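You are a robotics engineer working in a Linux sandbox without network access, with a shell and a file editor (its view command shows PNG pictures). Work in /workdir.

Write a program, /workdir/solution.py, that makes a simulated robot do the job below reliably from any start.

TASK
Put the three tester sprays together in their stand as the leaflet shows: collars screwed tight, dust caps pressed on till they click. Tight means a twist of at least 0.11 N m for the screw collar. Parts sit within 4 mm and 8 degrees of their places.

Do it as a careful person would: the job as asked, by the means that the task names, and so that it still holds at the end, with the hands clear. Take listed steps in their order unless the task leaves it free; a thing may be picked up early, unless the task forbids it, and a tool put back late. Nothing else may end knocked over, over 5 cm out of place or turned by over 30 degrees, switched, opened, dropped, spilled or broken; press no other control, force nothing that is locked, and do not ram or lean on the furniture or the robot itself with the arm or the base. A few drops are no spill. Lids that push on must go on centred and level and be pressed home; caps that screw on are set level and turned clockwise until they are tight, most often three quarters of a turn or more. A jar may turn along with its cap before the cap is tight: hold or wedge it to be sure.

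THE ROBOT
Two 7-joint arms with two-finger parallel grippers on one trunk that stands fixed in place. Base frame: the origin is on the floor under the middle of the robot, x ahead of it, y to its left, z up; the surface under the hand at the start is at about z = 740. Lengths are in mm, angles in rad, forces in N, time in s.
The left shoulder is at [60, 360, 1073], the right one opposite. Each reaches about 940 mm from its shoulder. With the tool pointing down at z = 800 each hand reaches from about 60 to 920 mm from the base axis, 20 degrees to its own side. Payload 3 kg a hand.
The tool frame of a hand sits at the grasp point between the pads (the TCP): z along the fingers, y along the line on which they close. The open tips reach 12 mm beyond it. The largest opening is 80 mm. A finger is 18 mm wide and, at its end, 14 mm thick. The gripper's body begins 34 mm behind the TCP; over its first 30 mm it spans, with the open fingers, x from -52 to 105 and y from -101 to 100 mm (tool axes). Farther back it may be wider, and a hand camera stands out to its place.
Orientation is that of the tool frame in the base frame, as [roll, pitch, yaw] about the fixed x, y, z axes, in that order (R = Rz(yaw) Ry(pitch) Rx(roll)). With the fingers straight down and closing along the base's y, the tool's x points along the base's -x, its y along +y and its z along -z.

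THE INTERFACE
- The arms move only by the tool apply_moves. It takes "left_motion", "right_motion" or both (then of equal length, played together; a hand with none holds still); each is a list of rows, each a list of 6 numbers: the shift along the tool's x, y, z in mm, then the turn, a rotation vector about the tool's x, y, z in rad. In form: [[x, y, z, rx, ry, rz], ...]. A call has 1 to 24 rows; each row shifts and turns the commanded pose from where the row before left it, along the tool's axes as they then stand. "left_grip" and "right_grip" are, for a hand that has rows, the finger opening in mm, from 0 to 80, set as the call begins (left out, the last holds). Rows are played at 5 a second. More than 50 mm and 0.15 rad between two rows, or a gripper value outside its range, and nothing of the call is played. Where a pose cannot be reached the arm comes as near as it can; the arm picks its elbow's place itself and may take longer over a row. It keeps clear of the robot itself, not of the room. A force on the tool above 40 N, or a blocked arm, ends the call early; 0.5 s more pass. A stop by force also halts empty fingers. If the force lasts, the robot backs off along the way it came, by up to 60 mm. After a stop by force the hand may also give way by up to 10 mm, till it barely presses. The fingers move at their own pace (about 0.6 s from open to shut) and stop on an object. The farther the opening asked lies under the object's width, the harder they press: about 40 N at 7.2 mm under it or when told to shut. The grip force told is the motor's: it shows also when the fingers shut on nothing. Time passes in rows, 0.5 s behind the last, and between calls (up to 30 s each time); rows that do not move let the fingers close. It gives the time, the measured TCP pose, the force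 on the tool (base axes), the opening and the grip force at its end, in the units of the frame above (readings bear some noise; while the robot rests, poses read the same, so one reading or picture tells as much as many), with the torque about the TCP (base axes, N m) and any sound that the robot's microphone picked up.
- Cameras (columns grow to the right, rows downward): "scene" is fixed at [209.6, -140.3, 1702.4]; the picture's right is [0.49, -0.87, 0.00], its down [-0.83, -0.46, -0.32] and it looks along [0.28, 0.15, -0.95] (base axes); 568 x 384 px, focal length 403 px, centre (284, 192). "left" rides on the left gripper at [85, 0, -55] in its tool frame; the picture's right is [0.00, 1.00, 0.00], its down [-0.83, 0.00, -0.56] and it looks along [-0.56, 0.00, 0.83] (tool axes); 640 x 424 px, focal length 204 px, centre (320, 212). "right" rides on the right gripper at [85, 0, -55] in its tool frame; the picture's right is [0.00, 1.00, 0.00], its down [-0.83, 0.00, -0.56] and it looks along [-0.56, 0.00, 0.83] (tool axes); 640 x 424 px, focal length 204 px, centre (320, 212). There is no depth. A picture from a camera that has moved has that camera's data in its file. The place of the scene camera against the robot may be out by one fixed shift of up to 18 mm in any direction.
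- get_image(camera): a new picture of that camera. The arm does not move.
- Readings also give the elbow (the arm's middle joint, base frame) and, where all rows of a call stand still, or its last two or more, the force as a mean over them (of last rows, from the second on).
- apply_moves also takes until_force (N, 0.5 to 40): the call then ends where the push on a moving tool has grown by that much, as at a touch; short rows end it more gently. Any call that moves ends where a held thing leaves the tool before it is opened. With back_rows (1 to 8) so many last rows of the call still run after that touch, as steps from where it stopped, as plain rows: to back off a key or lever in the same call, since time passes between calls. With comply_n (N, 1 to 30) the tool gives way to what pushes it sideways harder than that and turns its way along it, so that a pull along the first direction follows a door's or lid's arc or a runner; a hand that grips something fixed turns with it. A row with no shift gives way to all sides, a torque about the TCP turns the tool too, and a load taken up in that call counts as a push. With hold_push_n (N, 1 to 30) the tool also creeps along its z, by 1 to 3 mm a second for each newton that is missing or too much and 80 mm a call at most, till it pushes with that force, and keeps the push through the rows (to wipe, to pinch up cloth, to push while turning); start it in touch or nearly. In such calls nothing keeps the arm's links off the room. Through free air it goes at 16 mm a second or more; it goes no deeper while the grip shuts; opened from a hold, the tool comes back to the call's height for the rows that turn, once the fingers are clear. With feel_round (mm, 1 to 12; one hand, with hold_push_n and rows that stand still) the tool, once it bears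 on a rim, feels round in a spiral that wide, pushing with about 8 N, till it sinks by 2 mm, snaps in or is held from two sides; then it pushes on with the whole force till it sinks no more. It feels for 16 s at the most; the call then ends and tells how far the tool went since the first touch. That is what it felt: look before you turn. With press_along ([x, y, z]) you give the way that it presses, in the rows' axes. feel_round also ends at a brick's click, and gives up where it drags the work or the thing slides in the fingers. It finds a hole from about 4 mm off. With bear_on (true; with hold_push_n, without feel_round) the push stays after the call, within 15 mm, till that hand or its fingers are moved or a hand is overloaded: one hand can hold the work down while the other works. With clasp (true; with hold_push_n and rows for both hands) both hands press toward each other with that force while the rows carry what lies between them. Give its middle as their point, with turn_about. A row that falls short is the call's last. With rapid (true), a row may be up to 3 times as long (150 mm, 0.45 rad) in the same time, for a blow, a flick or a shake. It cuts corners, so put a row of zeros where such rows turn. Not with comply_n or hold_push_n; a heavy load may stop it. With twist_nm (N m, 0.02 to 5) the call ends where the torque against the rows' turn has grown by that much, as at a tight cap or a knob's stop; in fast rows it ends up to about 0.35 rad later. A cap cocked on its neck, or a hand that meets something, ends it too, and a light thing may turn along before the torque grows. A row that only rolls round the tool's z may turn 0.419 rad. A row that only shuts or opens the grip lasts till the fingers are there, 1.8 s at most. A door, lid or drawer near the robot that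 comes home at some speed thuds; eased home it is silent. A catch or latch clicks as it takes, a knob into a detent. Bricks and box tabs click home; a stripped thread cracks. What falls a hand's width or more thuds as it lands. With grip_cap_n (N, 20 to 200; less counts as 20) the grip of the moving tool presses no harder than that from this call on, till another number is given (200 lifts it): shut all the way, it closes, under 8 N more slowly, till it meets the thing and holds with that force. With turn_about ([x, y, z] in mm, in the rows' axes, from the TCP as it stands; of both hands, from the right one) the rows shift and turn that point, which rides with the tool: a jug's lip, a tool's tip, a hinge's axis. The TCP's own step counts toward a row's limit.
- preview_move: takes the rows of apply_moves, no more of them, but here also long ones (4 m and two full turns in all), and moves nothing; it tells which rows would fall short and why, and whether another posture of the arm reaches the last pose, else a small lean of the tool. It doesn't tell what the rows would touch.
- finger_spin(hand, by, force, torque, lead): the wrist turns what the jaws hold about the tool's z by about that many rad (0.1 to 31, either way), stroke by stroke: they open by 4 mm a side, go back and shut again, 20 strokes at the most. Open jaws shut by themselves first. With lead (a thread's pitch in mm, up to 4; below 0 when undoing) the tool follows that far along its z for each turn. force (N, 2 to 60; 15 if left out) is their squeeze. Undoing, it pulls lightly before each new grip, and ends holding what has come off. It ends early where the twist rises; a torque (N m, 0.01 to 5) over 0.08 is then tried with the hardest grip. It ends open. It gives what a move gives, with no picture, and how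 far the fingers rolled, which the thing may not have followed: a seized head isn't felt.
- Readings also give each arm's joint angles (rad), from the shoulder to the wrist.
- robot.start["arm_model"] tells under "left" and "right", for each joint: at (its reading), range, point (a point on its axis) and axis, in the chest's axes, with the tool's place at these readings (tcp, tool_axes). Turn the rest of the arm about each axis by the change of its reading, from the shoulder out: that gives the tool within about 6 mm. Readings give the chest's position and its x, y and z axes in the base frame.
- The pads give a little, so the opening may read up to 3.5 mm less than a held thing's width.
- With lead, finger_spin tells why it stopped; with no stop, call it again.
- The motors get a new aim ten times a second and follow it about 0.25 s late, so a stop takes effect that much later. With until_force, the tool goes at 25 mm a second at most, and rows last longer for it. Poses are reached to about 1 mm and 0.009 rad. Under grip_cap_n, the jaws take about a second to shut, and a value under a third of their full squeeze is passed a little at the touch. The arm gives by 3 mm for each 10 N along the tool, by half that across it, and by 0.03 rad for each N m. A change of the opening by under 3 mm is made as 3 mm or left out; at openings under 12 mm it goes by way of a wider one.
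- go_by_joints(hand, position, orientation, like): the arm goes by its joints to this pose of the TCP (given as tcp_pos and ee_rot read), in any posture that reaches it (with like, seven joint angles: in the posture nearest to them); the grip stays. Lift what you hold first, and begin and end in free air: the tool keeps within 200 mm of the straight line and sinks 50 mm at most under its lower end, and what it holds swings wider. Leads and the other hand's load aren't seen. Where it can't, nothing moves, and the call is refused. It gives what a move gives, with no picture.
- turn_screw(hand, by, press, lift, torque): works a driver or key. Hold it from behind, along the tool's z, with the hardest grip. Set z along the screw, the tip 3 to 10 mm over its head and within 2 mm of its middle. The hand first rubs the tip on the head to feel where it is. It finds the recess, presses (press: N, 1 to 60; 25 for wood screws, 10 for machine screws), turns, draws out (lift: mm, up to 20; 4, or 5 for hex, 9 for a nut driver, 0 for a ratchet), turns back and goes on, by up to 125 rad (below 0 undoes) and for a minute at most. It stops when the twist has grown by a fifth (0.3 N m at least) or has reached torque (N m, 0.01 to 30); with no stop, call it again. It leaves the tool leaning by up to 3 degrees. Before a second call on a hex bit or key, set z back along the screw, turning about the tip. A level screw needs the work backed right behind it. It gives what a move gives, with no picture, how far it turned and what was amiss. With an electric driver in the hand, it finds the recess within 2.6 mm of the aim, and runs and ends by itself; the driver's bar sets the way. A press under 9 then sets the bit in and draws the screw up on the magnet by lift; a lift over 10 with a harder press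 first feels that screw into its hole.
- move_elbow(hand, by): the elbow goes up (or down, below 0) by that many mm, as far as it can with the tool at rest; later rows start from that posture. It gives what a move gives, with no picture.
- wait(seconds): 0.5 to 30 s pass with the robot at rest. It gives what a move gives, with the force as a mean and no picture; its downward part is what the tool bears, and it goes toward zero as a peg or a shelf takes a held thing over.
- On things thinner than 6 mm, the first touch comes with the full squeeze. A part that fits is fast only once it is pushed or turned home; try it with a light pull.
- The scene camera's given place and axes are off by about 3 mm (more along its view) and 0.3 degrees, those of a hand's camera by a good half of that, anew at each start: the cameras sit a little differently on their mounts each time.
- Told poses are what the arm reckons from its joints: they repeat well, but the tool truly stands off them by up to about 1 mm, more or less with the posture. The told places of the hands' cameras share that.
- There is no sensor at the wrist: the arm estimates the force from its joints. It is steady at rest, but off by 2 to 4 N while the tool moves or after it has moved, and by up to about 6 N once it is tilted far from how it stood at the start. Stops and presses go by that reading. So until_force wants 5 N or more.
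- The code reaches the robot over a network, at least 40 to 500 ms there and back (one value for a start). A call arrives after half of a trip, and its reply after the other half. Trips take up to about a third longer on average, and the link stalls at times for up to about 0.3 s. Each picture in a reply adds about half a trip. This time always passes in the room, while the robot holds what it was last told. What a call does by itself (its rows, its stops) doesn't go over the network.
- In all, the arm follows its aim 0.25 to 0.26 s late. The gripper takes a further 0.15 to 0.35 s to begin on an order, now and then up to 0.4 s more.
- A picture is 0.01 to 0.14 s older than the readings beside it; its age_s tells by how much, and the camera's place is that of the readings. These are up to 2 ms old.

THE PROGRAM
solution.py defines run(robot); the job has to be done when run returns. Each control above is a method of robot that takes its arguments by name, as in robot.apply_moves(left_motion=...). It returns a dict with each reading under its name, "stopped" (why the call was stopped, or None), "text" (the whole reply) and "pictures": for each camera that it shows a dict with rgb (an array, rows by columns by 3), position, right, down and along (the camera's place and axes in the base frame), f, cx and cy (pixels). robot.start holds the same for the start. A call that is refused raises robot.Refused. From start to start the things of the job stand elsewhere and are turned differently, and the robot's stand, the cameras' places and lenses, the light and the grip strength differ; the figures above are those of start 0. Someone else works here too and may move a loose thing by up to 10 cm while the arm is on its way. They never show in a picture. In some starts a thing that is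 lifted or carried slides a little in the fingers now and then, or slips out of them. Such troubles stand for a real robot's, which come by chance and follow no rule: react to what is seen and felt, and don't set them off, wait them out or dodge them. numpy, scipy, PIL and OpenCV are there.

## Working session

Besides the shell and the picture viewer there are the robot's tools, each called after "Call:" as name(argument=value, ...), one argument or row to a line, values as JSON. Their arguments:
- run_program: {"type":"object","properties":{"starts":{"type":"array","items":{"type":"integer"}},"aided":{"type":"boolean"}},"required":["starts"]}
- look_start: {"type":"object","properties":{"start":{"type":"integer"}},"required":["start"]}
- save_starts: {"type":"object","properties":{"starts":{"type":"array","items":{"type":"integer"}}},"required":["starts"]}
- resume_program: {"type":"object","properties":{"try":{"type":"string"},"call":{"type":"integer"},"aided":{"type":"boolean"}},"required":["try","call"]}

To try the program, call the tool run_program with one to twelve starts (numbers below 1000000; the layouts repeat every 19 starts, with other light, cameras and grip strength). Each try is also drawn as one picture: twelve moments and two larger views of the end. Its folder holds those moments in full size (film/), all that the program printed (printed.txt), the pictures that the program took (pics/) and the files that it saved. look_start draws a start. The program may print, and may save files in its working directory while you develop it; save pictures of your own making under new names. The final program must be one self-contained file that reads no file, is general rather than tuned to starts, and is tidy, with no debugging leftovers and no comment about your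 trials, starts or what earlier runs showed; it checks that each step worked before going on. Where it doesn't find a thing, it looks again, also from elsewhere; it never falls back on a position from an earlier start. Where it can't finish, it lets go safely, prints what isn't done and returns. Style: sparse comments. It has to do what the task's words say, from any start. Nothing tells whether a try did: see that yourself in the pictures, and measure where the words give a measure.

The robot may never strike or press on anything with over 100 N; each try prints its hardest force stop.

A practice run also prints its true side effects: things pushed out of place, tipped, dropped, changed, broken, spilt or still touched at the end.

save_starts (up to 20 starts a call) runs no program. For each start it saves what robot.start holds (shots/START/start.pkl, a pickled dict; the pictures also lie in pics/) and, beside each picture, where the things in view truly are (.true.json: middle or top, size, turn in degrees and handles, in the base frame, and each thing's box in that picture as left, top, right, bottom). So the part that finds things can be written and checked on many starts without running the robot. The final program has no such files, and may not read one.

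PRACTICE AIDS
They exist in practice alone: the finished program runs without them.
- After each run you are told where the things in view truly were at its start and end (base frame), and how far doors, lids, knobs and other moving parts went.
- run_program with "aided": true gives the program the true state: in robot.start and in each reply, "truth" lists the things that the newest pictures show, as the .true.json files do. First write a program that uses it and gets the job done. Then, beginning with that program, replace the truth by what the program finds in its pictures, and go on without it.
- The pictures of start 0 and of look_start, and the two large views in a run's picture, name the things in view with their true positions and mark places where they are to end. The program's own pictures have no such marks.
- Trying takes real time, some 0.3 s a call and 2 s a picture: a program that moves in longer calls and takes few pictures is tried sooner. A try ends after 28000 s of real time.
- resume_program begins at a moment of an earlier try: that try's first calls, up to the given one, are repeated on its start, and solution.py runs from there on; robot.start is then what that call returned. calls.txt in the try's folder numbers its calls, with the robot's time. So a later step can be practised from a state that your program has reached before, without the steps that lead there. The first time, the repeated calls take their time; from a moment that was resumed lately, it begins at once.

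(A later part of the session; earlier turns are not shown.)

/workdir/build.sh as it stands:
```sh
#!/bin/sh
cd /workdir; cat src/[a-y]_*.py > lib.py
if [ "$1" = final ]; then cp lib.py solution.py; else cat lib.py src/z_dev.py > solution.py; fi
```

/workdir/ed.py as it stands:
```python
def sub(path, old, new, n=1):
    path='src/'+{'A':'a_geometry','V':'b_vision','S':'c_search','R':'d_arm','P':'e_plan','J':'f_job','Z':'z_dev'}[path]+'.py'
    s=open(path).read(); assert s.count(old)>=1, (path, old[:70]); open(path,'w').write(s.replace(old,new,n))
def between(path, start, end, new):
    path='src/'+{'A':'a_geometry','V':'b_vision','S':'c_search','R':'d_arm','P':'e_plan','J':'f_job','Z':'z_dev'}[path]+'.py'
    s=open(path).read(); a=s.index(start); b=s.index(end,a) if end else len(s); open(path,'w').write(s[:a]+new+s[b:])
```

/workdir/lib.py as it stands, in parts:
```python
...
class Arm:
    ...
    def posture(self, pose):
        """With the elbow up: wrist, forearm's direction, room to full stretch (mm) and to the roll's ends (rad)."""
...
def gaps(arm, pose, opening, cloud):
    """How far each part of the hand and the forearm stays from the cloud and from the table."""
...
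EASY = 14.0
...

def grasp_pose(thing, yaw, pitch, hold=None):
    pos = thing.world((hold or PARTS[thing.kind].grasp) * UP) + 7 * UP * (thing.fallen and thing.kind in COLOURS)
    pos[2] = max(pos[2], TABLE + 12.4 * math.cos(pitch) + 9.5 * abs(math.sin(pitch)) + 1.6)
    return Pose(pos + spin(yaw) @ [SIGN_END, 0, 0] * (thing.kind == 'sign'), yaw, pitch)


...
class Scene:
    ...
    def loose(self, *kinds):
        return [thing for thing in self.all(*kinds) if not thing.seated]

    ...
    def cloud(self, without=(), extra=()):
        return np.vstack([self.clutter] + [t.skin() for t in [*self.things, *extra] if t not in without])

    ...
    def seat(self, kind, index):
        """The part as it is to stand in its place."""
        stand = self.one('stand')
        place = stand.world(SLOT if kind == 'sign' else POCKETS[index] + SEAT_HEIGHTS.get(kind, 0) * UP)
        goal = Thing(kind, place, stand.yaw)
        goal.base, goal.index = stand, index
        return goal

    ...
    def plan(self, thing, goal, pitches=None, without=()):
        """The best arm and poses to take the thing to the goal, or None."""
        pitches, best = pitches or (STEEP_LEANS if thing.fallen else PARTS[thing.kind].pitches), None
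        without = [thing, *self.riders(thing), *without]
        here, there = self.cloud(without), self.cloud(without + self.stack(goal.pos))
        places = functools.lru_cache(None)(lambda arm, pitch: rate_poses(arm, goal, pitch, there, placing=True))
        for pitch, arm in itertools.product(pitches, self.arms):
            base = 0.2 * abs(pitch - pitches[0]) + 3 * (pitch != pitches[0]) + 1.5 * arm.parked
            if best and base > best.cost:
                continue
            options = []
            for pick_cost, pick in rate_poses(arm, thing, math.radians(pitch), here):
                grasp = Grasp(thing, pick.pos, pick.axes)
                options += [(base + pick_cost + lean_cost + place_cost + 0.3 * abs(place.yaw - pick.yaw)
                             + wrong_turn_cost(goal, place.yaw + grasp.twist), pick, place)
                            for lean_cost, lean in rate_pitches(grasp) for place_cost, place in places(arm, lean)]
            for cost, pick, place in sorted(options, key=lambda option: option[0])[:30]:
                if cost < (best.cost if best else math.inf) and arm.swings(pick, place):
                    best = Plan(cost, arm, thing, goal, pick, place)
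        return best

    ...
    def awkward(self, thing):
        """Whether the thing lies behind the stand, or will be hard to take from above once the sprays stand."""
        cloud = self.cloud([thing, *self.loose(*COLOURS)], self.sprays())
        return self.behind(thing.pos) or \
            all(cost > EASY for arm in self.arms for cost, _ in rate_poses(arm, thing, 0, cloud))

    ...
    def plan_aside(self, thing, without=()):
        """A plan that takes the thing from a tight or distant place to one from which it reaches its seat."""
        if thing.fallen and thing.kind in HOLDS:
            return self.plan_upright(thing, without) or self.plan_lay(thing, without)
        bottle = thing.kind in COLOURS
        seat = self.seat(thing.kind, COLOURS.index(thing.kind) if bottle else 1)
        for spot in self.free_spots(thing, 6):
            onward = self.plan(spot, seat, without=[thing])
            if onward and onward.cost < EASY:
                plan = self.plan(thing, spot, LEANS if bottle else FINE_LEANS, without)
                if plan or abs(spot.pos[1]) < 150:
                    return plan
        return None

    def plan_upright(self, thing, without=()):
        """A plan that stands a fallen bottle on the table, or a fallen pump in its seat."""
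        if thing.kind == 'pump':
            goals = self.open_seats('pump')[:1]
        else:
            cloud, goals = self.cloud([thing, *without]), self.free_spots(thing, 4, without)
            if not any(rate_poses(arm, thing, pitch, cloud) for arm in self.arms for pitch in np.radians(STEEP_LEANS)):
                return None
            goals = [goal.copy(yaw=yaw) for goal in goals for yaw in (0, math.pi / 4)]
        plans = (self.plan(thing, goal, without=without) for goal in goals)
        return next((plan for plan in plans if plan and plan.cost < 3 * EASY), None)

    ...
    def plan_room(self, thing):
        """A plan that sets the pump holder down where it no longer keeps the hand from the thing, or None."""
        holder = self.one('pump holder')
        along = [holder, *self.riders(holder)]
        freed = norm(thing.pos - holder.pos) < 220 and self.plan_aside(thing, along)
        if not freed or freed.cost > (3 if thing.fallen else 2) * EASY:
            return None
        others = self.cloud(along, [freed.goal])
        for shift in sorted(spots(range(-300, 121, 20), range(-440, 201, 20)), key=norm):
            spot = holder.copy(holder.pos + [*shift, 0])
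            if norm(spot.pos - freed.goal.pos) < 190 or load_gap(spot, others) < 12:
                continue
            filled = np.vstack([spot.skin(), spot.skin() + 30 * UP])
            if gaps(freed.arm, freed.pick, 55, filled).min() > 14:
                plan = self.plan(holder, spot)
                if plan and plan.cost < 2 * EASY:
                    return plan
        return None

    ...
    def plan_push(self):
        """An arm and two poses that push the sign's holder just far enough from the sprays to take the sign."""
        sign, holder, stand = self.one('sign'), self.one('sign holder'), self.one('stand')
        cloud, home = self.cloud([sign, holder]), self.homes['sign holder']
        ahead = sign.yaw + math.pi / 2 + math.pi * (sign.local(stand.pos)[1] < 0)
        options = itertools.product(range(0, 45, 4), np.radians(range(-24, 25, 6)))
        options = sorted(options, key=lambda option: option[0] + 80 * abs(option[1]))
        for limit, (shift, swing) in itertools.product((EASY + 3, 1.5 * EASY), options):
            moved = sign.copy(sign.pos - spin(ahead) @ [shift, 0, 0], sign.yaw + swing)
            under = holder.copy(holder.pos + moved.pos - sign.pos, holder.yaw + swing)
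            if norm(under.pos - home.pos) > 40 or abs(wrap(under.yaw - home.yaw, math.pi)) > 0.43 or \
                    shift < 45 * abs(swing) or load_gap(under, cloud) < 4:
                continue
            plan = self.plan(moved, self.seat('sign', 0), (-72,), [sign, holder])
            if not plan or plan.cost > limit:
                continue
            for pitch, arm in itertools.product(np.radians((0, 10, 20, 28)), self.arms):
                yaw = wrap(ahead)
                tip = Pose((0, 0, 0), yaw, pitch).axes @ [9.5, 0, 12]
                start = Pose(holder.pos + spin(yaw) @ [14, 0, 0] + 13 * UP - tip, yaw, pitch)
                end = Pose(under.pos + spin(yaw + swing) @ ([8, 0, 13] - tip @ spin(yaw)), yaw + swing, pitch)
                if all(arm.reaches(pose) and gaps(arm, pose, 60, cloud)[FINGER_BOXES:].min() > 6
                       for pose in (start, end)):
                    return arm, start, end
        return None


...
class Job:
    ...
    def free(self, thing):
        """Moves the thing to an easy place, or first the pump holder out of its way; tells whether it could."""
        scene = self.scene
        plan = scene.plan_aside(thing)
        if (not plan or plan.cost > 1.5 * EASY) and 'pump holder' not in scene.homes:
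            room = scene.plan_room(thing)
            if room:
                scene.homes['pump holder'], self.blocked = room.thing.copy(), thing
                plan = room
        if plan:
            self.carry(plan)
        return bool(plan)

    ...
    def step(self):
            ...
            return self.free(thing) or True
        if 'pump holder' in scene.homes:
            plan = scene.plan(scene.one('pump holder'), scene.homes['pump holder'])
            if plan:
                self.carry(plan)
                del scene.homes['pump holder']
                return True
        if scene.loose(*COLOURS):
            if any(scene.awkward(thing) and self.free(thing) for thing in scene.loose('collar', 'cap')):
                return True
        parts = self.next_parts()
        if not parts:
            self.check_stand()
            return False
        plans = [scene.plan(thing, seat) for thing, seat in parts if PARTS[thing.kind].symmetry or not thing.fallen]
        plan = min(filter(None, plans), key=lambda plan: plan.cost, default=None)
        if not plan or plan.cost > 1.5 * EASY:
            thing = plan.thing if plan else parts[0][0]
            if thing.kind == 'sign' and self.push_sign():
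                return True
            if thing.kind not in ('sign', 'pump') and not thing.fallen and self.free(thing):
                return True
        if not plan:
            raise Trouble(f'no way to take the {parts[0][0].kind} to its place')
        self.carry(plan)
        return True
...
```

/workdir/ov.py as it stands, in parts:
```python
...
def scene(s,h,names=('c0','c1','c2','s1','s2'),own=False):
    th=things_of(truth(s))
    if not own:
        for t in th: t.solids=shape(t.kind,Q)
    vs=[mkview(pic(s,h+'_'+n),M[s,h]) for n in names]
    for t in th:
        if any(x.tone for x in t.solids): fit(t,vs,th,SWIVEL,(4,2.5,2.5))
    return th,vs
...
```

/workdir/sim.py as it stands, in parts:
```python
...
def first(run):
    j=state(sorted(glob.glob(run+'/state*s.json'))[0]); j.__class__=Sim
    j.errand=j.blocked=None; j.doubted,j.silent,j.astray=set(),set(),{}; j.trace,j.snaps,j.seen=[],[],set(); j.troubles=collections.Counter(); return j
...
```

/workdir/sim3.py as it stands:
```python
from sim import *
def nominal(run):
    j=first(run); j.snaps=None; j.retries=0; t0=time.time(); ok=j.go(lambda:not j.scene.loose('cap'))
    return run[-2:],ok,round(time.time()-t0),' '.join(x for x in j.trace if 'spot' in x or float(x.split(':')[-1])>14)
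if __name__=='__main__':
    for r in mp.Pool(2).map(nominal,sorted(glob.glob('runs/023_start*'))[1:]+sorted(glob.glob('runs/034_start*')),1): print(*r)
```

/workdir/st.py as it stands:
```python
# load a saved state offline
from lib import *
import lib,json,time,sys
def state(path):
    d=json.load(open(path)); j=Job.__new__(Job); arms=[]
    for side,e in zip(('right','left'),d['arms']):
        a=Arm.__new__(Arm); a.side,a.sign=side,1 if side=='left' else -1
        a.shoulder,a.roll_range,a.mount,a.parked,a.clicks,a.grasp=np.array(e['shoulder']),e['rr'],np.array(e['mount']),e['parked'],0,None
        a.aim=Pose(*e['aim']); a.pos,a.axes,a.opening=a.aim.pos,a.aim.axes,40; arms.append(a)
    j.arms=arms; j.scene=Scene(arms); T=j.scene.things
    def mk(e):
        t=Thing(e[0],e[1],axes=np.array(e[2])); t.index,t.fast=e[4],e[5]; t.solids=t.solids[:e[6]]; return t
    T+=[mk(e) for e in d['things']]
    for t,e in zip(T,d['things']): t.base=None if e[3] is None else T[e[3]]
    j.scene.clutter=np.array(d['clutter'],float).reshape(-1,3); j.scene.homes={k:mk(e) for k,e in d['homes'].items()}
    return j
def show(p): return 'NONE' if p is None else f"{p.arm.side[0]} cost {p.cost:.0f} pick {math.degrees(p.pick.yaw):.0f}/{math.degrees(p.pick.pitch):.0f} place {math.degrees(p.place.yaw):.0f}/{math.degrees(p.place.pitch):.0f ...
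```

```bash
cd /workdir && export OMP_NUM_THREADS=1; cat > sim4.py <<'EOF'
from sim import *
for run in sys.argv[1:]:
    sc=first(glob.glob(f'runs/0[23][34]_start{run}')[0]).scene
    for t in sc.loose('collar','cap'):
        if sc.awkward(t):
            p=sc.plan_aside(t); print(run,t.kind,t.pos.round(),show(p),p and gaps(p.arm,p.pick,53,sc.cloud([t])).round()[[0,3,6,7,8,9,10,13]],p and round(p.arm.posture(p.pick)[2]))
EOF
python3 sim4.py 33 35 36 45 46 47
```

```text
33 collar [771.  15. 740.] l cost 4 pick -25/0 place -30/-0 to [480. 150. 740.] [42. 34. 26. 15. 24. 12. 31. 28.] 8
33 collar [553. 104. 740.] l cost 17 pick -50/24 place -30/24 to [480. 105. 740.] [  9.   5.  12.  18.  15.  15.  39. 102.] 258
35 collar [803. 187. 740.] l cost 2 pick -10/0 place 0/-0 to [525.  45. 740.] [41. 48. 31. 22. 33. 28. 44. 70.] 35
35 collar [820.  42. 740.] l cost 13 pick -205/-28 place -100/-28 to [525.  45. 740.] [16. 39. 19. 35. 12. 16. 43. 62.] 47
36 cap [839. 183. 740.] NONE None None
36 collar [838.   8. 740.] l cost 15 pick -185/-24 place -60/-24 to [510.  90. 740.] [34. 35. 36. 41. 12. 14. 41. 61.] 7
45 collar [788. 152. 740.] l cost 1 pick -15/0 place -20/-0 to [480. 210. 740.] [46. 35. 35. 35. 22. 28. 44. 71.] 41
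45 collar [562. 284. 740.] l cost 15 pick 0/24 place -20/24 to [480. 210. 740.] [19. 18. 11. 35.  4. 15. 23. 80.] 326
46 cap [ 804. -291.  740.] r cost 13 pick -80/-24 place 0/-24 to [480.   0. 740.] [21. 15. 12. 18. 42. 29. 34. 64.] 36
47 collar [808. 100. 740.] l cost 22 pick 65/15 place -10/15 to [ 630. -180.  740.] [34. 18.  4.  5. 14. 10. 23. 44.] 9
47 collar [800. 253. 740.] l cost 8 pick -80/15 place -80/15 to [ 630. -180.  740.] [27. 39. 12. 29. 14. 18. 39. 54.] 62
```

```bash
cd /workdir && export OMP_NUM_THREADS=1; cat > /tmp/e.py <<'EOF'
from ed import *
sub('P','''def grasp_pose(''','''def cost_of(plan):
    return plan.cost if plan else math.inf


def grasp_pose(''')
sub('P','''            if best and base > best.cost:''','''            if base > cost_of(best):''')
sub('P','''cost < (best.cost if best else math.inf) and''','''cost < cost_of(best) and''')
sub('P','''            onward = self.plan(spot, seat, without=[thing])
            if onward and onward.cost < EASY:
''','''            if cost_of(self.plan(spot, seat, without=[thing])) < EASY:
''')
sub('P','if plan and plan.cost < 3 * EASY), None)','if cost_of(plan) < 3 * EASY), None)')
sub('P','''        if not freed or freed.cost > (3''','''        if cost_of(freed) > (3''')
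sub('P','''                if plan and plan.cost < 2 * EASY:''','''                if cost_of(plan) < 2 * EASY:''')
sub('P','''            plan = self.plan(moved, self.seat('sign', 0), (-72,), [sign, holder])
            if not plan or plan.cost > limit:
''','''            if cost_of(self.plan(moved, self.seat('sign', 0), (-72,), [sign, holder])) > limit:
''')
sub('J','''        if (not plan or plan.cost > 1.5 * EASY) and 'pump''','''        if cost_of(plan) > 1.5 * EASY and 'pump''')
sub('J','''            if any(scene.awkward(thing) and self.free(thing) for thing in scene.loose('collar', 'cap')):
''','''            awkward = filter(scene.awkward, scene.loose('collar', 'cap'))
            if any(self.free(thing) for thing in sorted(awkward, key=lambda thing: cost_of(scene.plan_aside(thing)))):
''')
sub('J','''        plan = min(filter(None, plans), key=lambda plan: plan.cost, default=None)
        if not plan or plan.cost > 1.5 * EASY:
''','''        plan = min(plans, key=cost_of, default=None)
        if cost_of(plan) > 1.5 * EASY:
''')
EOF
PYTHONPATH=. python3 /tmp/e.py; ./build.sh; awk 'length>120{print FILENAME": "FNR}' src/[a-y]_*.py; python3 sim3.py | grep :
```

```text
33 True 85 collar>spot:4 collar>spot:19
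35 True 30 collar>spot:2 collar>spot:15
36 True 48 collar>spot:15 pump holder>spot:0 cap>spot:6 pump holder>spot:0 purple>spot:1
39 True 15 purple>spot:9 purple>seat:15
40 True 40 cap>spot:2 collar>spot:10
43 True 59 cap>spot:2 cap>spot:7
44 True 24 cap>spot:0 collar>spot:4
45 True 56 collar>spot:1 collar>spot:15
46 True 30 cap>spot:13
47 True 74 collar>spot:8 pump holder>spot:0 collar>spot:5 pump holder>spot:0
48 True 20 cap>spot:6
49 True 17 green>seat:15 pump>seat:15
50 True 18 green>spot:5
```

Call:
run_program(
  starts=[42,47,49,51,52,53,54,55,56,57,58,59],
  aided=true,
)

```text
start 42: the program ran to its end; ended at 897 s after 525 calls; force stops 0; side effects: none; picture: runs/035_start42/film.png
truly, at the start (base frame, mm): tester stand middle [682.0, -91.0, 758.0], turned -105.0 degrees; purple spray bottle middle [441.0, -273.0, 799.0], turned -49.0 degrees; mist pump middle [629.0, 189.0, 823.0], turned -93.0 degrees; green spray bottle middle [750.0, -293.0, 799.0], turned -131.0 degrees; mist pump middle [677.0, 187.0, 823.0], turned -93.0 degrees; orange spray bottle middle [512.0, -240.0, 799.0], turned 71.0 degrees; mist pump middle [725.0, 185.0, 823.0], turned -93.0 degrees; tester sign middle [536.0, -34.0, 767.0], turned -113.0 degrees; screw collar middle [463.0, 155.0, 752.0], turned -146.0 degrees; dust cap middle [582.0, -256.0, 756.0], turned -147.0 degrees; screw collar middle [589.0, 102.0, 752.0], turned 63.0 degrees; dust cap middle [638.0, -257.0, 756.0], turned -23.0 degrees; screw collar middle [423.0, 22.0, 752.0], turned 155.0 degrees; dust cap middle [447.0, -124.0, 756.0], turned -42.0 degrees; pump holder middle [677.0, 187.0, 801.0], turned -93.0 degrees; laundry bar carton middle [509.0, 265.0, 749.0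], turned -90.0 degrees
truly, at the end (base frame, mm): tester stand middle [683.0, -91.0, 758.0], turned -104.0 degrees; purple spray bottle middle [714.0, -18.0, 809.0], turned 77.0 degrees; green spray bottle middle [695.0, -95.0, 809.0], turned -104.0 degrees; mist pump middle [695.0, -95.0, 829.0], turned -106.0 degrees; orange spray bottle middle [676.0, -169.0, 809.0], turned 76.0 degrees; mist pump middle [676.0, -170.0, 829.0], turned -103.0 degrees; tester sign middle [656.0, -85.0, 767.0], turned -104.0 degrees; screw collar middle [714.0, -18.0, 869.0], turned 179.0 degrees; dust cap middle [695.0, -95.0, 889.0], turned -132.0 degrees; screw collar middle [695.0, -95.0, 869.0], turned 28.0 degrees; dust cap middle [676.0, -169.0, 889.0], turned -43.0 degrees; screw collar middle [676.0, -169.0, 869.0], turned 157.0 degrees; dust cap middle [714.0, -18.0, 889.0], turned -47.0 degrees; green mailer front wall middle [475.0, 545.0, 741.0], turned to 0.0 degrees (shut 90.0, open 0.0); green mailer right front ear middle [476.0, 442.0, 741.0], turned to -0.0 degrees (shut 90.0, open 0.0); green mailer middle [559.0, 545.0, 741.0], turned -90.0 degrees
truly, parts that move: green mailer front wall turns from 90 (shut) to 0 (open) degrees: 0 at the start, 0 to 0 on the way, 0 at the end; green mailer left front ear turns from 90 (shut) to 0 (open) degrees: -0 at the start, -0 to -0 on the way, -0 at the end; green mailer right front ear turns from 90 (shut) to 0 (open) degrees: -0 at the start, -0 to -0 on the way, -0 at the end; green mailer right outer wall turns from 90 (shut) to 0 (open) degrees: -0 at the start, -0 to -0 on the way, -0 at the end; green mailer right wall top turns from 90 (shut) to 0 (open) degrees: 0 at the start, 0 to 0 on the way, 0 at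 the end
Trouble: the cap did not reach its place.
All parts are in place.

start 47: the program ran to its end; ended at 972 s after 467 calls; force stops 0; side effects: none; picture: runs/035_start47/film.png
truly, at the start (base frame, mm): tester stand middle [699.0, 8.0, 758.0], turned -92.0 degrees; purple spray bottle middle [569.0, 98.0, 799.0], turned 26.0 degrees; mist pump middle [727.0, 174.0, 823.0], turned -89.0 degrees; green spray bottle middle [823.0, -1.0, 799.0], turned 116.0 degrees; mist pump middle [775.0, 175.0, 823.0], turned -89.0 degrees; orange spray bottle middle [791.0, -175.0, 799.0], turned 133.0 degrees; mist pump middle [823.0, 176.0, 823.0], turned -89.0 degrees; tester sign middle [576.0, -45.0, 767.0], turned -108.0 degrees; screw collar middle [808.0, 99.0, 752.0], turned 132.0 degrees; dust cap middle [547.0, 228.0, 756.0], turned 20.0 degrees; screw collar middle [647.0, 236.0, 752.0], turned 109.0 degrees; dust cap middle [555.0, -217.0, 756.0], turned 146.0 degrees; screw collar middle [800.0, 252.0, 752.0], turned 98.0 degrees; dust cap middle [481.0, -72.0, 756.0], turned -48.0 degrees; sign holder middle [576.0, -45.0, 749.0], turned -18.0 degrees; laundry bar carton middle [559.0, 315.0, 749.0], turned -90.0 degrees
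truly, at the end (base frame, mm): tester stand middle [700.0, 9.0, 758.0], turned -91.0 degrees; purple spray bottle middle [714.0, 87.0, 809.0], turned 89.0 degrees; green spray bottle middle [713.0, 9.0, 809.0], turned 90.0 degrees; orange spray bottle middle [711.0, -69.0, 809.0], turned -91.0 degrees; mist pump middle [711.0, -69.0, 829.0], turned -90.0 degrees; tester sign middle [672.0, 9.0, 767.0], turned -91.0 degrees; screw collar middle [713.0, 9.0, 869.0], turned 119.0 degrees; dust cap middle [714.0, 87.0, 889.0], turned 14.0 degrees; screw collar middle [714.0, 87.0, 869.0], turned 61.0 degrees; dust cap middle [711.0, -69.0, 889.0], turned 150.0 degrees; screw collar middle [711.0, -69.0, 869.0], turned 167.0 degrees; dust cap middle [713.0, 9.0, 889.0], turned -39.0 degrees; green mailer front wall middle [525.0, 595.0, 741.0], turned to 0.0 degrees (shut 90.0, open 0.0); green mailer right front ear middle [526.0, 492.0, 741.0], turned to -0.0 degrees (shut 90.0, open 0.0); green mailer left front ear middle [526.0, 698.0, 741.0], turned to -0.0 degrees (shut 90.0, open 0.0); green mailer middle [610.0, 595.0, 741.0], turned -90.0 degrees
truly, parts that move: green mailer front wall turns from 90 (shut) to 0 (open) degrees: 0 at the start, 0 to 0 on the way, 0 at the end; green mailer right front ear turns from 90 (shut) to 0 (open) degrees: -0 at the start, -0 to -0 on the way, -0 at the end; green mailer left front ear turns from 90 (shut) to 0 (open) degrees: -0 at the start, -0 to -0 on the way, -0 at the end
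Trouble: the collar is not where it was.
All parts are in place.

start 49: the program ran to its end; ended at 817 s after 393 calls; force stops 0; side effects: none; picture: runs/035_start49/film.png
truly, at the start (base frame, mm): tester stand middle [789.0, 71.0, 758.0], turned 81.0 degrees; purple spray bottle middle [739.0, -144.0, 799.0], turned 133.0 degrees; mist pump middle [739.0, 265.0, 823.0], turned -77.0 degrees; green spray bottle middle [865.0, -132.0, 799.0], turned -27.0 degrees; mist pump middle [786.0, 275.0, 823.0], turned -77.0 degrees; orange spray bottle middle [618.0, -130.0, 799.0], turned 93.0 degrees; mist pump middle [832.0, 286.0, 823.0], turned -77.0 degrees; tester sign middle [678.0, 68.0, 767.0], turned -78.0 degrees; screw collar middle [640.0, 305.0, 752.0], turned 72.0 degrees; dust cap middle [537.0, 287.0, 756.0], turned 32.0 degrees; screw collar middle [571.0, -38.0, 752.0], turned 4.0 degrees; dust cap middle [543.0, 58.0, 756.0], turned 153.0 degrees; screw collar middle [591.0, 153.0, 752.0], turned -1.0 degrees; dust cap middle [601.0, 84.0, 756.0], turned 173.0 degrees; laundry bar carton middle [609.0, 365.0, 749.0], turned -90.0 degrees
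truly, at the end (base frame, mm): tester stand middle [788.0, 71.0, 758.0], turned 80.0 degrees; purple spray bottle middle [763.0, -3.0, 809.0], turned -99.0 degrees; green spray bottle middle [776.0, 73.0, 809.0], turned -98.0 degrees; orange spray bottle middle [789.0, 150.0, 809.0], turned -99.0 degrees; tester sign middle [815.0, 66.0, 767.0], turned -99.0 degrees; screw collar middle [789.0, 150.0, 869.0], turned 77.0 degrees; dust cap middle [763.0, -3.0, 889.0], turned 11.0 degrees; screw collar middle [763.0, -3.0, 869.0], turned -12.0 degrees; dust cap middle [789.0, 150.0, 889.0], turned 162.0 degrees; screw collar middle [776.0, 73.0, 869.0], turned -22.0 degrees; dust cap middle [776.0, 73.0, 889.0], turned 174.0 degrees; green mailer right front ear middle [576.0, 542.0, 741.0], turned to -0.0 degrees (shut 90.0, open 0.0); green mailer front wall middle [575.0, 645.0, 741.0], turned to 0.0 degrees (shut 90.0, open 0.0)
truly, parts that move: green mailer right front ear turns from 90 (shut) to 0 (open) degrees: -0 at the start, -0 to -0 on the way, -0 at the end; green mailer front wall turns from 90 (shut) to 0 (open) degrees: 0 at the start, 0 to 0 on the way, 0 at the end; green mailer right inner wall turns from 90 (shut) to 0 (open) degrees: 0 at the start, 0 to 0 on the way, 0 at the end
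Trouble: the right arm was stopped: stopped in row 2 (right hand): the held thing left the tool; the commanded pose is now the measured one.
All parts are in place.

start 51: the program ran to its end; ended at 919 s after 552 calls; force stops 0; side effects: none; picture: runs/035_start51/film.png
truly, at the start (base frame, mm): tester stand middle [620.0, -102.0, 758.0], turned -96.0 degrees; purple spray bottle middle [456.0, -78.0, 799.0], turned -83.0 degrees; mist pump middle [568.0, 137.0, 823.0], turned -90.0 degrees; green spray bottle middle [400.0, -232.0, 799.0], turned -89.0 degrees; mist pump middle [616.0, 137.0, 823.0], turned -90.0 degrees; orange spray bottle middle [699.0, -281.0, 799.0], turned 75.0 degrees; mist pump middle [664.0, 138.0, 823.0], turned -90.0 degrees; tester sign middle [519.0, -90.0, 767.0], turned -93.0 degrees; screw collar middle [559.0, 58.0, 752.0], turned 161.0 degrees; dust cap middle [465.0, -266.0, 756.0], turned -32.0 degrees; screw collar middle [382.0, -134.0, 752.0], turned 132.0 degrees; dust cap middle [448.0, 149.0, 756.0], turned 86.0 degrees; screw collar middle [481.0, 89.0, 752.0], turned 120.0 degrees; dust cap middle [599.0, -318.0, 756.0], turned -124.0 degrees; pump holder middle [616.0, 137.0, 801.0], turned -90.0 degrees; cistern blocks carton middle [599.0, 215.0, 749.0], turned -90.0 degrees
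truly, at the end (base frame, mm): tester stand middle [621.0, -102.0, 758.0], turned -96.0 degrees; purple spray bottle middle [641.0, -25.0, 809.0], turned -93.0 degrees; mist pump middle [641.0, -24.0, 829.0], turned -90.0 degrees; green spray bottle middle [634.0, -102.0, 809.0], turned -95.0 degrees; mist pump middle [633.0, -102.0, 829.0], turned -94.0 degrees; orange spray bottle middle [625.0, -180.0, 809.0], turned 85.0 degrees; mist pump middle [624.0, -180.0, 829.0], turned -104.0 degrees; tester sign middle [593.0, -99.0, 767.0], turned -96.0 degrees; screw collar middle [625.0, -180.0, 869.0], turned 80.0 degrees; dust cap middle [641.0, -25.0, 889.0], turned -23.0 degrees; screw collar middle [641.0, -25.0, 869.0], turned 125.0 degrees; dust cap middle [625.0, -180.0, 889.0], turned 70.0 degrees; screw collar middle [634.0, -102.0, 872.0], turned 74.0 degrees; dust cap middle [633.0, -103.0, 892.0], turned -120.0 degrees; green mailer left front ear middle [426.0, 598.0, 741.0], turned to -0.0 degrees (shut 90.0, open 0.0); green mailer front wall middle [425.0, 495.0, 741.0], turned to 0.0 degrees (shut 90.0, open 0.0)
truly, parts that move: green mailer left front ear turns from 90 (shut) to 0 (open) degrees: -0 at the start, -0 to -0 on the way, -0 at the end; green mailer front wall turns from 90 (shut) to 0 (open) degrees: 0 at the start, 0 to 0 on the way, 0 at the end; green mailer left outer wall turns from 90 (shut) to 0 (open) degrees: -0 at the start, -0 to -0 on the way, -0 at the end; green mailer right inner wall turns from 90 (shut) to 0 (open) degrees: 0 at the start, 0 to 0 on the way, 0 at the end
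Trouble: the right arm was stopped: stopped in row 2 (right hand): the held thing left the tool; the commanded pose is now the measured one.
Not done: 1 x cap

start 52: the program ran to its end; ended at 782 s after 370 calls; force stops 0; side effects: none; picture: runs/035_start52/film.png
truly, at the start (base frame, mm): tester stand middle [655.0, -66.0, 758.0], turned -91.0 degrees; purple spray bottle middle [537.0, -273.0, 799.0], turned 116.0 degrees; mist pump middle [628.0, 105.0, 823.0], turned -85.0 degrees; green spray bottle middle [795.0, -299.0, 799.0], turned -144.0 degrees; mist pump middle [676.0, 109.0, 823.0], turned -85.0 degrees; orange spray bottle middle [487.0, -177.0, 799.0], turned 130.0 degrees; mist pump middle [724.0, 113.0, 823.0], turned -85.0 degrees; tester sign middle [527.0, -26.0, 767.0], turned -98.0 degrees; screw collar middle [771.0, 15.0, 752.0], turned 43.0 degrees; dust cap middle [626.0, -272.0, 756.0], turned 106.0 degrees; screw collar middle [553.0, 104.0, 752.0], turned -24.0 degrees; dust cap middle [564.0, -177.0, 756.0], turned 123.0 degrees; screw collar middle [630.0, 207.0, 752.0], turned -85.0 degrees; dust cap middle [432.0, -245.0, 756.0], turned -141.0 degrees; pump holder middle [676.0, 109.0, 801.0], turned -85.0 degrees; cistern blocks carton middle [649.0, 265.0, 749.0], turned -90.0 degrees
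truly, at the end (base frame, mm): tester stand middle [656.0, -66.0, 758.0], turned -91.0 degrees; purple spray bottle middle [669.0, 12.0, 809.0], turned 94.0 degrees; green spray bottle middle [668.0, -66.0, 809.0], turned -89.0 degrees; orange spray bottle middle [668.0, -144.0, 809.0], turned 92.0 degrees; mist pump middle [668.0, -143.0, 829.0], turned -89.0 degrees; tester sign middle [629.0, -66.0, 767.0], turned -91.0 degrees; screw collar middle [668.0, -66.0, 869.0], turned 18.0 degrees; dust cap middle [667.0, -144.0, 891.0], turned 109.0 degrees; screw collar middle [669.0, 12.0, 869.0], turned -119.0 degrees; dust cap middle [669.0, 12.0, 890.0], turned 116.0 degrees; screw collar middle [668.0, -144.0, 871.0], turned -129.0 degrees; dust cap middle [668.0, -66.0, 889.0], turned -146.0 degrees; green mailer front wall middle [475.0, 545.0, 741.0], turned to 0.0 degrees (shut 90.0, open 0.0); green mailer right front ear middle [476.0, 442.0, 741.0], turned to -0.0 degrees (shut 90.0, open 0.0); green mailer middle [559.0, 545.0, 741.0], turned -90.0 degrees; green mailer right outer wall middle [559.0, 432.0, 741.0], turned to -0.0 degrees (shut 90.0, open 0.0)
truly, parts that move: green mailer front wall turns from 90 (shut) to 0 (open) degrees: 0 at the start, 0 to 0 on the way, 0 at the end; green mailer right front ear turns from 90 (shut) to 0 (open) degrees: -0 at the start, -0 to -0 on the way, -0 at the end; green mailer left outer wall turns from 90 (shut) to 0 (open) degrees: -0 at the start, -0 to -0 on the way, -0 at the end; green mailer right outer wall turns from 90 (shut) to 0 (open) degrees: -0 at the start, -0 to -0 on the way, -0 at the end
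Not done: 1 x cap

start 53: the program ran to its end; ended at 772 s after 373 calls; force stops 0; side effects: none; picture: runs/035_start53/film.png
truly, at the start (base frame, mm): tester stand middle [556.0, -46.0, 758.0], turned -89.0 degrees; purple spray bottle middle [670.0, -170.0, 799.0], turned -162.0 degrees; mist pump middle [549.0, 164.0, 823.0], turned -105.0 degrees; green spray bottle middle [599.0, -279.0, 799.0], turned 108.0 degrees; mist pump middle [595.0, 152.0, 823.0], turned -105.0 degrees; orange spray bottle middle [460.0, -207.0, 799.0], turned 69.0 degrees; mist pump middle [642.0, 140.0, 823.0], turned -105.0 degrees; tester sign middle [466.0, -13.0, 767.0], turned -86.0 degrees; screw collar middle [328.0, -80.0, 752.0], turned -18.0 degrees; dust cap middle [375.0, -13.0, 756.0], turned 40.0 degrees; screw collar middle [390.0, -205.0, 752.0], turned 139.0 degrees; dust cap middle [508.0, -274.0, 756.0], turned -38.0 degrees; screw collar middle [417.0, 106.0, 752.0], turned 37.0 degrees; dust cap middle [450.0, -291.0, 756.0], turned -24.0 degrees; pump holder middle [595.0, 152.0, 801.0], turned -105.0 degrees; cistern blocks carton middle [549.0, 265.0, 749.0], turned -90.0 degrees
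truly, at the end (base frame, mm): tester stand middle [557.0, -46.0, 758.0], turned -88.0 degrees; purple spray bottle middle [568.0, 33.0, 809.0], turned -90.0 degrees; green spray bottle middle [570.0, -46.0, 809.0], turned 92.0 degrees; orange spray bottle middle [573.0, -123.0, 809.0], turned 93.0 degrees; mist pump middle [572.0, -123.0, 829.0], turned -88.0 degrees; tester sign middle [530.0, -47.0, 767.0], turned -88.0 degrees; screw collar middle [573.0, -123.0, 869.0], turned -78.0 degrees; dust cap middle [568.0, 33.0, 890.0], turned 41.0 degrees; screw collar middle [568.0, 33.0, 869.0], turned 159.0 degrees; dust cap middle [573.0, -123.0, 889.0], turned -26.0 degrees; screw collar middle [570.0, -46.0, 869.0], turned 10.0 degrees; dust cap middle [570.0, -46.0, 889.0], turned -32.0 degrees; green mailer front wall middle [375.0, 545.0, 741.0], turned to 0.0 degrees (shut 90.0, open 0.0); green mailer middle [459.0, 545.0, 741.0], turned -90.0 degrees; green mailer right front ear middle [376.0, 442.0, 741.0], turned to -0.0 degrees (shut 90.0, open 0.0); green mailer right outer wall middle [459.0, 432.0, 741.0], turned to -0.0 degrees (shut 90.0, open 0.0)
truly, parts that move: green mailer front wall turns from 90 (shut) to 0 (open) degrees: 0 at the start, 0 to 0 on the way, 0 at the end; green mailer left front ear turns from 90 (shut) to 0 (open) degrees: -0 at the start, -0 to -0 on the way, -0 at the end; green mailer right front ear turns from 90 (shut) to 0 (open) degrees: -0 at the start, -0 to -0 on the way, -0 at the end; green mailer right outer wall turns from 90 (shut) to 0 (open) degrees: -0 at the start, -0 to -0 on the way, -0 at the end
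Trouble: the right arm was stopped: stopped in row 4 (right hand): the held thing left the tool; the commanded pose is now the measured one.
All parts are in place.

start 54: the program ran to its end; ended at 865 s after 422 calls; force stops 0; side effects: none; picture: runs/035_start54/film.png
truly, at the start (base frame, mm): tester stand middle [699.0, 102.0, 758.0], turned -87.0 degrees; purple spray bottle middle [536.0, -99.0, 799.0], turned 85.0 degrees; mist pump middle [646.0, 318.0, 823.0], turned -86.0 degrees; green spray bottle middle [725.0, -115.0, 799.0], turned -76.0 degrees; mist pump middle [694.0, 322.0, 823.0], turned -86.0 degrees; orange spray bottle middle [648.0, -106.0, 799.0], turned 169.0 degrees; mist pump middle [742.0, 325.0, 823.0], turned -86.0 degrees; tester sign middle [577.0, 129.0, 767.0], turned -64.0 degrees; screw collar middle [565.0, 284.0, 752.0], turned 48.0 degrees; dust cap middle [793.0, -106.0, 756.0], turned -26.0 degrees; screw collar middle [820.0, 42.0, 752.0], turned 30.0 degrees; dust cap middle [483.0, -122.0, 756.0], turned -22.0 degrees; screw collar middle [802.0, 187.0, 752.0], turned -113.0 degrees; dust cap middle [499.0, 133.0, 756.0], turned -162.0 degrees; laundry bar carton middle [559.0, 415.0, 749.0], turned -90.0 degrees; pump holder middle [694.0, 322.0, 801.0], turned -86.0 degrees
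truly, at the end (base frame, mm): tester stand middle [699.0, 102.0, 758.0], turned -87.0 degrees; purple spray bottle middle [708.0, 180.0, 809.0], turned 93.0 degrees; green spray bottle middle [711.0, 102.0, 809.0], turned -87.0 degrees; orange spray bottle middle [716.0, 25.0, 809.0], turned -83.0 degrees; mist pump middle [716.0, 25.0, 829.0], turned -84.0 degrees; tester sign middle [671.0, 102.0, 771.0], turned -87.0 degrees; screw collar middle [716.0, 25.0, 869.0], turned -57.0 degrees; dust cap middle [716.0, 25.0, 889.0], turned -10.0 degrees; screw collar middle [711.0, 102.0, 869.0], turned -21.0 degrees; dust cap middle [708.0, 180.0, 889.0], turned -4.0 degrees; screw collar middle [708.0, 180.0, 869.0], turned -156.0 degrees; dust cap middle [711.0, 102.0, 889.0], turned -174.0 degrees; green mailer right front ear middle [526.0, 592.0, 741.0], turned to -0.0 degrees (shut 90.0, open 0.0); green mailer front wall middle [525.0, 695.0, 741.0], turned to 0.0 degrees (shut 90.0, open 0.0); laundry bar carton middle [559.0, 415.0, 749.0], turned -90.0 degrees; green mailer right outer wall middle [610.0, 581.0, 741.0], turned to -0.0 degrees (shut 90.0, open 0.0)
truly, parts that move: green mailer right front ear turns from 90 (shut) to 0 (open) degrees: -0 at the start, -0 to -0 on the way, -0 at the end; green mailer front wall turns from 90 (shut) to 0 (open) degrees: 0 at the start, 0 to 0 on the way, 0 at the end; green mailer right outer wall turns from 90 (shut) to 0 (open) degrees: -0 at the start, -0 to -0 on the way, -0 at the end
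All parts are in place.

start 55: the program ran to its end; ended at 1016 s after 568 calls; force stops 0; side effects: none; picture: runs/035_start55/film.png
truly, at the start (base frame, mm): tester stand middle [725.0, 23.0, 758.0], turned -89.0 degrees; purple spray bottle middle [649.0, -252.0, 799.0], turned 168.0 degrees; mist pump middle [671.0, 192.0, 823.0], turned -90.0 degrees; green spray bottle middle [670.0, -157.0, 799.0], turned -20.0 degrees; mist pump middle [719.0, 192.0, 823.0], turned -90.0 degrees; orange spray bottle middle [514.0, -49.0, 799.0], turned 1.0 degrees; mist pump middle [767.0, 192.0, 823.0], turned -90.0 degrees; tester sign middle [612.0, -5.0, 767.0], turned -99.0 degrees; screw collar middle [572.0, 151.0, 752.0], turned 51.0 degrees; dust cap middle [840.0, 183.0, 756.0], turned 170.0 degrees; screw collar middle [592.0, 239.0, 752.0], turned -147.0 degrees; dust cap middle [541.0, -128.0, 756.0], turned -104.0 degrees; screw collar middle [840.0, 8.0, 752.0], turned -133.0 degrees; dust cap middle [516.0, -187.0, 756.0], turned -172.0 degrees; laundry bar carton middle [559.0, 315.0, 749.0], turned -90.0 degrees; green mailer right inner wall middle [609.0, 414.0, 741.0], turned to 0.0 degrees (shut 90.0, open 0.0)
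truly, at the end (base frame, mm): tester stand middle [726.0, 23.0, 758.0], turned -88.0 degrees; purple spray bottle middle [737.0, 101.0, 809.0], turned -86.0 degrees; green spray bottle middle [738.0, 24.0, 809.0], turned -87.0 degrees; mist pump middle [739.0, 23.0, 829.0], turned -100.0 degrees; orange spray bottle middle [741.0, -54.0, 809.0], turned 92.0 degrees; mist pump middle [740.0, -54.0, 829.0], turned -102.0 degrees; tester sign middle [698.0, 22.0, 767.0], turned -89.0 degrees; screw collar middle [738.0, 24.0, 869.0], turned 15.0 degrees; dust cap middle [737.0, 101.0, 889.0], turned 165.0 degrees; screw collar middle [741.0, -54.0, 869.0], turned -129.0 degrees; dust cap middle [741.0, -54.0, 889.0], turned -107.0 degrees; screw collar middle [737.0, 101.0, 869.0], turned -17.0 degrees; dust cap middle [738.0, 23.0, 890.0], turned -136.0 degrees; green mailer middle [609.0, 595.0, 741.0], turned -90.0 degrees
truly, parts that move: green mailer right inner wall turns from 90 (shut) to 0 (open) degrees: 0 at the start, 0 to 0 on the way, 0 at the end; green mailer front wall turns from 90 (shut) to 0 (open) degrees: 0 at the start, 0 to 0 on the way, 0 at the end; green mailer right front ear turns from 90 (shut) to 0 (open) degrees: -0 at the start, -0 to -0 on the way, -0 at the end; green mailer right outer wall turns from 90 (shut) to 0 (open) degrees: -0 at the start, -0 to -0 on the way, -0 at the end; green mailer left front ear turns from 90 (shut) to 0 (open) degrees: -0 at the start, -0 to -0 on the way, -0 at the end
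Trouble: the left arm was stopped: stopped in row 6 (left hand): the held thing left the tool; the commanded pose is now the measured one.
All parts are in place.

start 56: the program ran to its end; ended at 710 s after 354 calls; force stops 0; side effects: none; picture: runs/035_start56/film.png
truly, at the start (base frame, mm): tester stand middle [628.0, -12.0, 758.0], turned -87.0 degrees; purple spray bottle middle [496.0, -229.0, 799.0], turned -103.0 degrees; mist pump middle [564.0, 183.0, 823.0], turned -92.0 degrees; green spray bottle middle [681.0, -197.0, 799.0], turned -93.0 degrees; mist pump middle [612.0, 181.0, 823.0], turned -92.0 degrees; orange spray bottle middle [429.0, -160.0, 799.0], turned -81.0 degrees; mist pump middle [660.0, 179.0, 823.0], turned -92.0 degrees; tester sign middle [520.0, 33.0, 767.0], turned -89.0 degrees; screw collar middle [475.0, 224.0, 752.0], turned -106.0 degrees; dust cap middle [420.0, 204.0, 756.0], turned -123.0 degrees; screw collar middle [459.0, -77.0, 752.0], turned -153.0 degrees; dust cap middle [461.0, 100.0, 756.0], turned -113.0 degrees; screw collar middle [419.0, 6.0, 752.0], turned -66.0 degrees; dust cap middle [396.0, 87.0, 756.0], turned 117.0 degrees; pump holder middle [612.0, 181.0, 801.0], turned -92.0 degrees; cistern blocks carton middle [599.0, 315.0, 749.0], turned -90.0 degrees
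truly, at the end (base frame, mm): tester stand middle [628.0, -12.0, 758.0], turned -87.0 degrees; purple spray bottle middle [637.0, 67.0, 809.0], turned -86.0 degrees; green spray bottle middle [641.0, -11.0, 809.0], turned -87.0 degrees; orange spray bottle middle [645.0, -90.0, 809.0], turned -87.0 degrees; mist pump middle [645.0, -90.0, 829.0], turned -86.0 degrees; tester sign middle [601.0, -13.0, 767.0], turned -87.0 degrees; screw collar middle [645.0, -90.0, 869.0], turned -138.0 degrees; dust cap middle [637.0, 67.0, 889.0], turned -125.0 degrees; screw collar middle [641.0, -11.0, 869.0], turned 173.0 degrees; dust cap middle [645.0, -90.0, 889.0], turned -136.0 degrees; screw collar middle [637.0, 67.0, 869.0], turned -61.0 degrees; dust cap middle [641.0, -11.0, 889.0], turned 119.0 degrees; green mailer front wall middle [425.0, 595.0, 741.0], turned to 0.0 degrees (shut 90.0, open 0.0); green mailer right front ear middle [426.0, 492.0, 741.0], turned to -0.0 degrees (shut 90.0, open 0.0); green mailer left front ear middle [426.0, 698.0, 741.0], turned to -0.0 degrees (shut 90.0, open 0.0); green mailer middle [509.0, 595.0, 741.0], turned -90.0 degrees
truly, parts that move: green mailer front wall turns from 90 (shut) to 0 (open) degrees: 0 at the start, 0 to 0 on the way, 0 at the end; green mailer right front ear turns from 90 (shut) to 0 (open) degrees: -0 at the start, -0 to -0 on the way, -0 at the end; green mailer left front ear turns from 90 (shut) to 0 (open) degrees: -0 at the start, -0 to -0 on the way, -0 at the end
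All parts are in place.

start 57: the program ran to its end; ended at 662 s after 333 calls; force stops 0; side effects: none; picture: runs/035_start57/film.png
truly, at the start (base frame, mm): tester stand middle [631.0, 16.0, 758.0], turned 87.0 degrees; purple spray bottle middle [341.0, -138.0, 799.0], turned 78.0 degrees; mist pump middle [553.0, 234.0, 823.0], turned -91.0 degrees; green spray bottle middle [376.0, -37.0, 799.0], turned -89.0 degrees; mist pump middle [601.0, 233.0, 823.0], turned -91.0 degrees; orange spray bottle middle [466.0, -210.0, 799.0], turned 98.0 degrees; mist pump middle [649.0, 231.0, 823.0], turned -91.0 degrees; tester sign middle [446.0, 23.0, 767.0], turned -96.0 degrees; screw collar middle [373.0, 123.0, 752.0], turned -48.0 degrees; dust cap middle [506.0, -23.0, 756.0], turned 160.0 degrees; screw collar middle [364.0, 218.0, 752.0], turned 85.0 degrees; dust cap middle [531.0, -132.0, 756.0], turned 21.0 degrees; screw collar middle [471.0, -107.0, 752.0], turned -121.0 degrees; dust cap middle [510.0, 79.0, 756.0], turned 140.0 degrees; pump holder middle [601.0, 233.0, 801.0], turned -91.0 degrees; cistern blocks carton middle [549.0, 315.0, 749.0], turned -90.0 degrees
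truly, at the end (base frame, mm): tester stand middle [630.0, 16.0, 758.0], turned 86.0 degrees; purple spray bottle middle [612.0, -61.0, 809.0], turned 87.0 degrees; green spray bottle middle [617.0, 17.0, 809.0], turned -93.0 degrees; orange spray bottle middle [622.0, 94.0, 809.0], turned 87.0 degrees; tester sign middle [657.0, 14.0, 767.0], turned -94.0 degrees; screw collar middle [612.0, -61.0, 869.0], turned -59.0 degrees; dust cap middle [612.0, -61.0, 889.0], turned 155.0 degrees; screw collar middle [617.0, 17.0, 869.0], turned 61.0 degrees; dust cap middle [622.0, 94.0, 889.0], turned 8.0 degrees; screw collar middle [622.0, 94.0, 869.0], turned -124.0 degrees; dust cap middle [617.0, 17.0, 889.0], turned 130.0 degrees; green mailer front wall middle [375.0, 595.0, 741.0], turned to 0.0 degrees (shut 90.0, open 0.0); green mailer right front ear middle [376.0, 492.0, 741.0], turned to -0.0 degrees (shut 90.0, open 0.0); green mailer left front ear middle [376.0, 698.0, 741.0], turned to -0.0 degrees (shut 90.0, open 0.0); green mailer middle [459.0, 595.0, 741.0], turned -90.0 degrees; green mailer right outer wall middle [459.0, 482.0, 741.0], turned to -0.0 degrees (shut 90.0, open 0.0)
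truly, parts that move: green mailer front wall turns from 90 (shut) to 0 (open) degrees: 0 at the start, 0 to 0 on the way, 0 at the end; green mailer right front ear turns from 90 (shut) to 0 (open) degrees: -0 at the start, -0 to -0 on the way, -0 at the end; green mailer left front ear turns from 90 (shut) to 0 (open) degrees: -0 at the start, -0 to -0 on the way, -0 at the end; green mailer right outer wall turns from 90 (shut) to 0 (open) degrees: -0 at the start, -0 to -0 on the way, -0 at the end
All parts are in place.

start 58: the program ran to its end; ended at 882 s after 417 calls; force stops 0; side effects: none; picture: runs/035_start58/film.png
truly, at the start (base frame, mm): tester stand middle [717.0, -25.0, 758.0], turned -94.0 degrees; purple spray bottle middle [836.0, -93.0, 799.0], turned -75.0 degrees; mist pump middle [682.0, 160.0, 823.0], turned -100.0 degrees; green spray bottle middle [572.0, -198.0, 799.0], turned 100.0 degrees; mist pump middle [729.0, 152.0, 823.0], turned -100.0 degrees; orange spray bottle middle [540.0, -20.0, 799.0], turned -94.0 degrees; mist pump middle [777.0, 143.0, 823.0], turned -100.0 degrees; tester sign middle [606.0, -21.0, 767.0], turned -100.0 degrees; screw collar middle [482.0, -61.0, 752.0], turned -28.0 degrees; dust cap middle [513.0, -178.0, 756.0], turned 93.0 degrees; screw collar middle [638.0, -207.0, 752.0], turned 179.0 degrees; dust cap middle [753.0, -273.0, 756.0], turned -93.0 degrees; screw collar middle [493.0, 198.0, 752.0], turned -16.0 degrees; dust cap middle [517.0, 100.0, 756.0], turned 98.0 degrees; laundry bar carton middle [559.0, 265.0, 749.0], turned -90.0 degrees; sign holder middle [606.0, -21.0, 749.0], turned -10.0 degrees
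truly, at the end (base frame, mm): tester stand middle [718.0, -25.0, 758.0], turned -93.0 degrees; purple spray bottle middle [735.0, 52.0, 809.0], turned 87.0 degrees; green spray bottle middle [730.0, -25.0, 809.0], turned 87.0 degrees; mist pump middle [730.0, -25.0, 829.0], turned -93.0 degrees; orange spray bottle middle [726.0, -105.0, 809.0], turned -92.0 degrees; mist pump middle [727.0, -104.0, 829.0], turned -90.0 degrees; tester sign middle [691.0, -24.0, 767.0], turned -93.0 degrees; screw collar middle [726.0, -105.0, 869.0], turned -36.0 degrees; dust cap middle [730.0, -26.0, 890.0], turned 96.0 degrees; screw collar middle [730.0, -25.0, 869.0], turned -175.0 degrees; dust cap middle [727.0, -104.0, 890.0], turned -87.0 degrees; screw collar middle [735.0, 52.0, 869.0], turned -59.0 degrees; dust cap middle [735.0, 52.0, 889.0], turned 105.0 degrees; green mailer middle [609.0, 545.0, 741.0], turned -90.0 degrees
truly, parts that move: green mailer front wall turns from 90 (shut) to 0 (open) degrees: 0 at the start, 0 to 0 on the way, 0 at the end; green mailer left front ear turns from 90 (shut) to 0 (open) degrees: -0 at the start, -0 to -0 on the way, -0 at the end; green mailer left outer wall turns from 90 (shut) to 0 (open) degrees: -0 at the start, -0 to -0 on the way, -0 at the end; green mailer right inner wall turns from 90 (shut) to 0 (open) degrees: 0 at the start, 0 to 0 on the way, 0 at the end; green mailer right front ear turns from 90 (shut) to 0 (open) degrees: -0 at the start, -0 to -0 on the way, -0 at the end
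Trouble: the right arm was stopped: stopped in row 2 (right hand): the held thing left the tool; the commanded pose is now the measured one.
Trouble: the cap is not where it was.
All parts are in place.

start 59: the program ran to its end; ended at 792 s after 375 calls; force stops 0; side effects: none; picture: runs/035_start59/film.png
truly, at the start (base frame, mm): tester stand middle [655.0, -72.0, 758.0], turned -92.0 degrees; purple spray bottle middle [731.0, -237.0, 799.0], turned -109.0 degrees; mist pump middle [672.0, 103.0, 823.0], turned -91.0 degrees; green spray bottle middle [758.0, 23.0, 799.0], turned 175.0 degrees; mist pump middle [720.0, 102.0, 823.0], turned -91.0 degrees; orange spray bottle middle [440.0, -182.0, 799.0], turned -79.0 degrees; mist pump middle [768.0, 101.0, 823.0], turned -91.0 degrees; tester sign middle [522.0, -18.0, 767.0], turned -92.0 degrees; screw collar middle [584.0, 174.0, 752.0], turned -54.0 degrees; dust cap middle [546.0, -240.0, 756.0], turned 117.0 degrees; screw collar middle [460.0, 53.0, 752.0], turned -29.0 degrees; dust cap middle [769.0, -153.0, 756.0], turned -42.0 degrees; screw collar middle [767.0, 174.0, 752.0], turned 116.0 degrees; dust cap middle [483.0, -255.0, 756.0], turned -153.0 degrees; pump holder middle [720.0, 102.0, 801.0], turned -91.0 degrees; cistern blocks carton middle [649.0, 265.0, 749.0], turned -90.0 degrees
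truly, at the end (base frame, mm): tester stand middle [656.0, -72.0, 758.0], turned -92.0 degrees; purple spray bottle middle [671.0, 6.0, 809.0], turned -91.0 degrees; mist pump middle [668.0, -72.0, 829.0], turned -117.0 degrees; green spray bottle middle [669.0, -72.0, 809.0], turned 91.0 degrees; mist pump middle [670.0, 6.0, 829.0], turned -91.0 degrees; orange spray bottle middle [666.0, -150.0, 809.0], turned -91.0 degrees; mist pump middle [666.0, -150.0, 829.0], turned -89.0 degrees; tester sign middle [629.0, -71.0, 767.0], turned -92.0 degrees; screw collar middle [669.0, -72.0, 869.0], turned 94.0 degrees; dust cap middle [669.0, -72.0, 889.0], turned 130.0 degrees; screw collar middle [671.0, 6.0, 869.0], turned -38.0 degrees; dust cap middle [666.0, -150.0, 889.0], turned -54.0 degrees; screw collar middle [666.0, -150.0, 869.0], turned -171.0 degrees; dust cap middle [671.0, 6.0, 889.0], turned -140.0 degrees; green mailer right front ear middle [476.0, 442.0, 741.0], turned to -0.0 degrees (shut 90.0, open 0.0); green mailer right outer wall middle [559.0, 432.0, 741.0], turned to -0.0 degrees (shut 90.0, open 0.0)
truly, parts that move: green mailer front wall turns from 90 (shut) to 0 (open) degrees: 0 at the start, 0 to 0 on the way, 0 at the end; green mailer left front ear turns from 90 (shut) to 0 (open) degrees: -0 at the start, -0 to -0 on the way, -0 at the end; green mailer right front ear turns from 90 (shut) to 0 (open) degrees: -0 at the start, -0 to -0 on the way, -0 at the end; green mailer right outer wall turns from 90 (shut) to 0 (open) degrees: -0 at the start, -0 to -0 on the way, -0 at the end
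All parts are in place.
```

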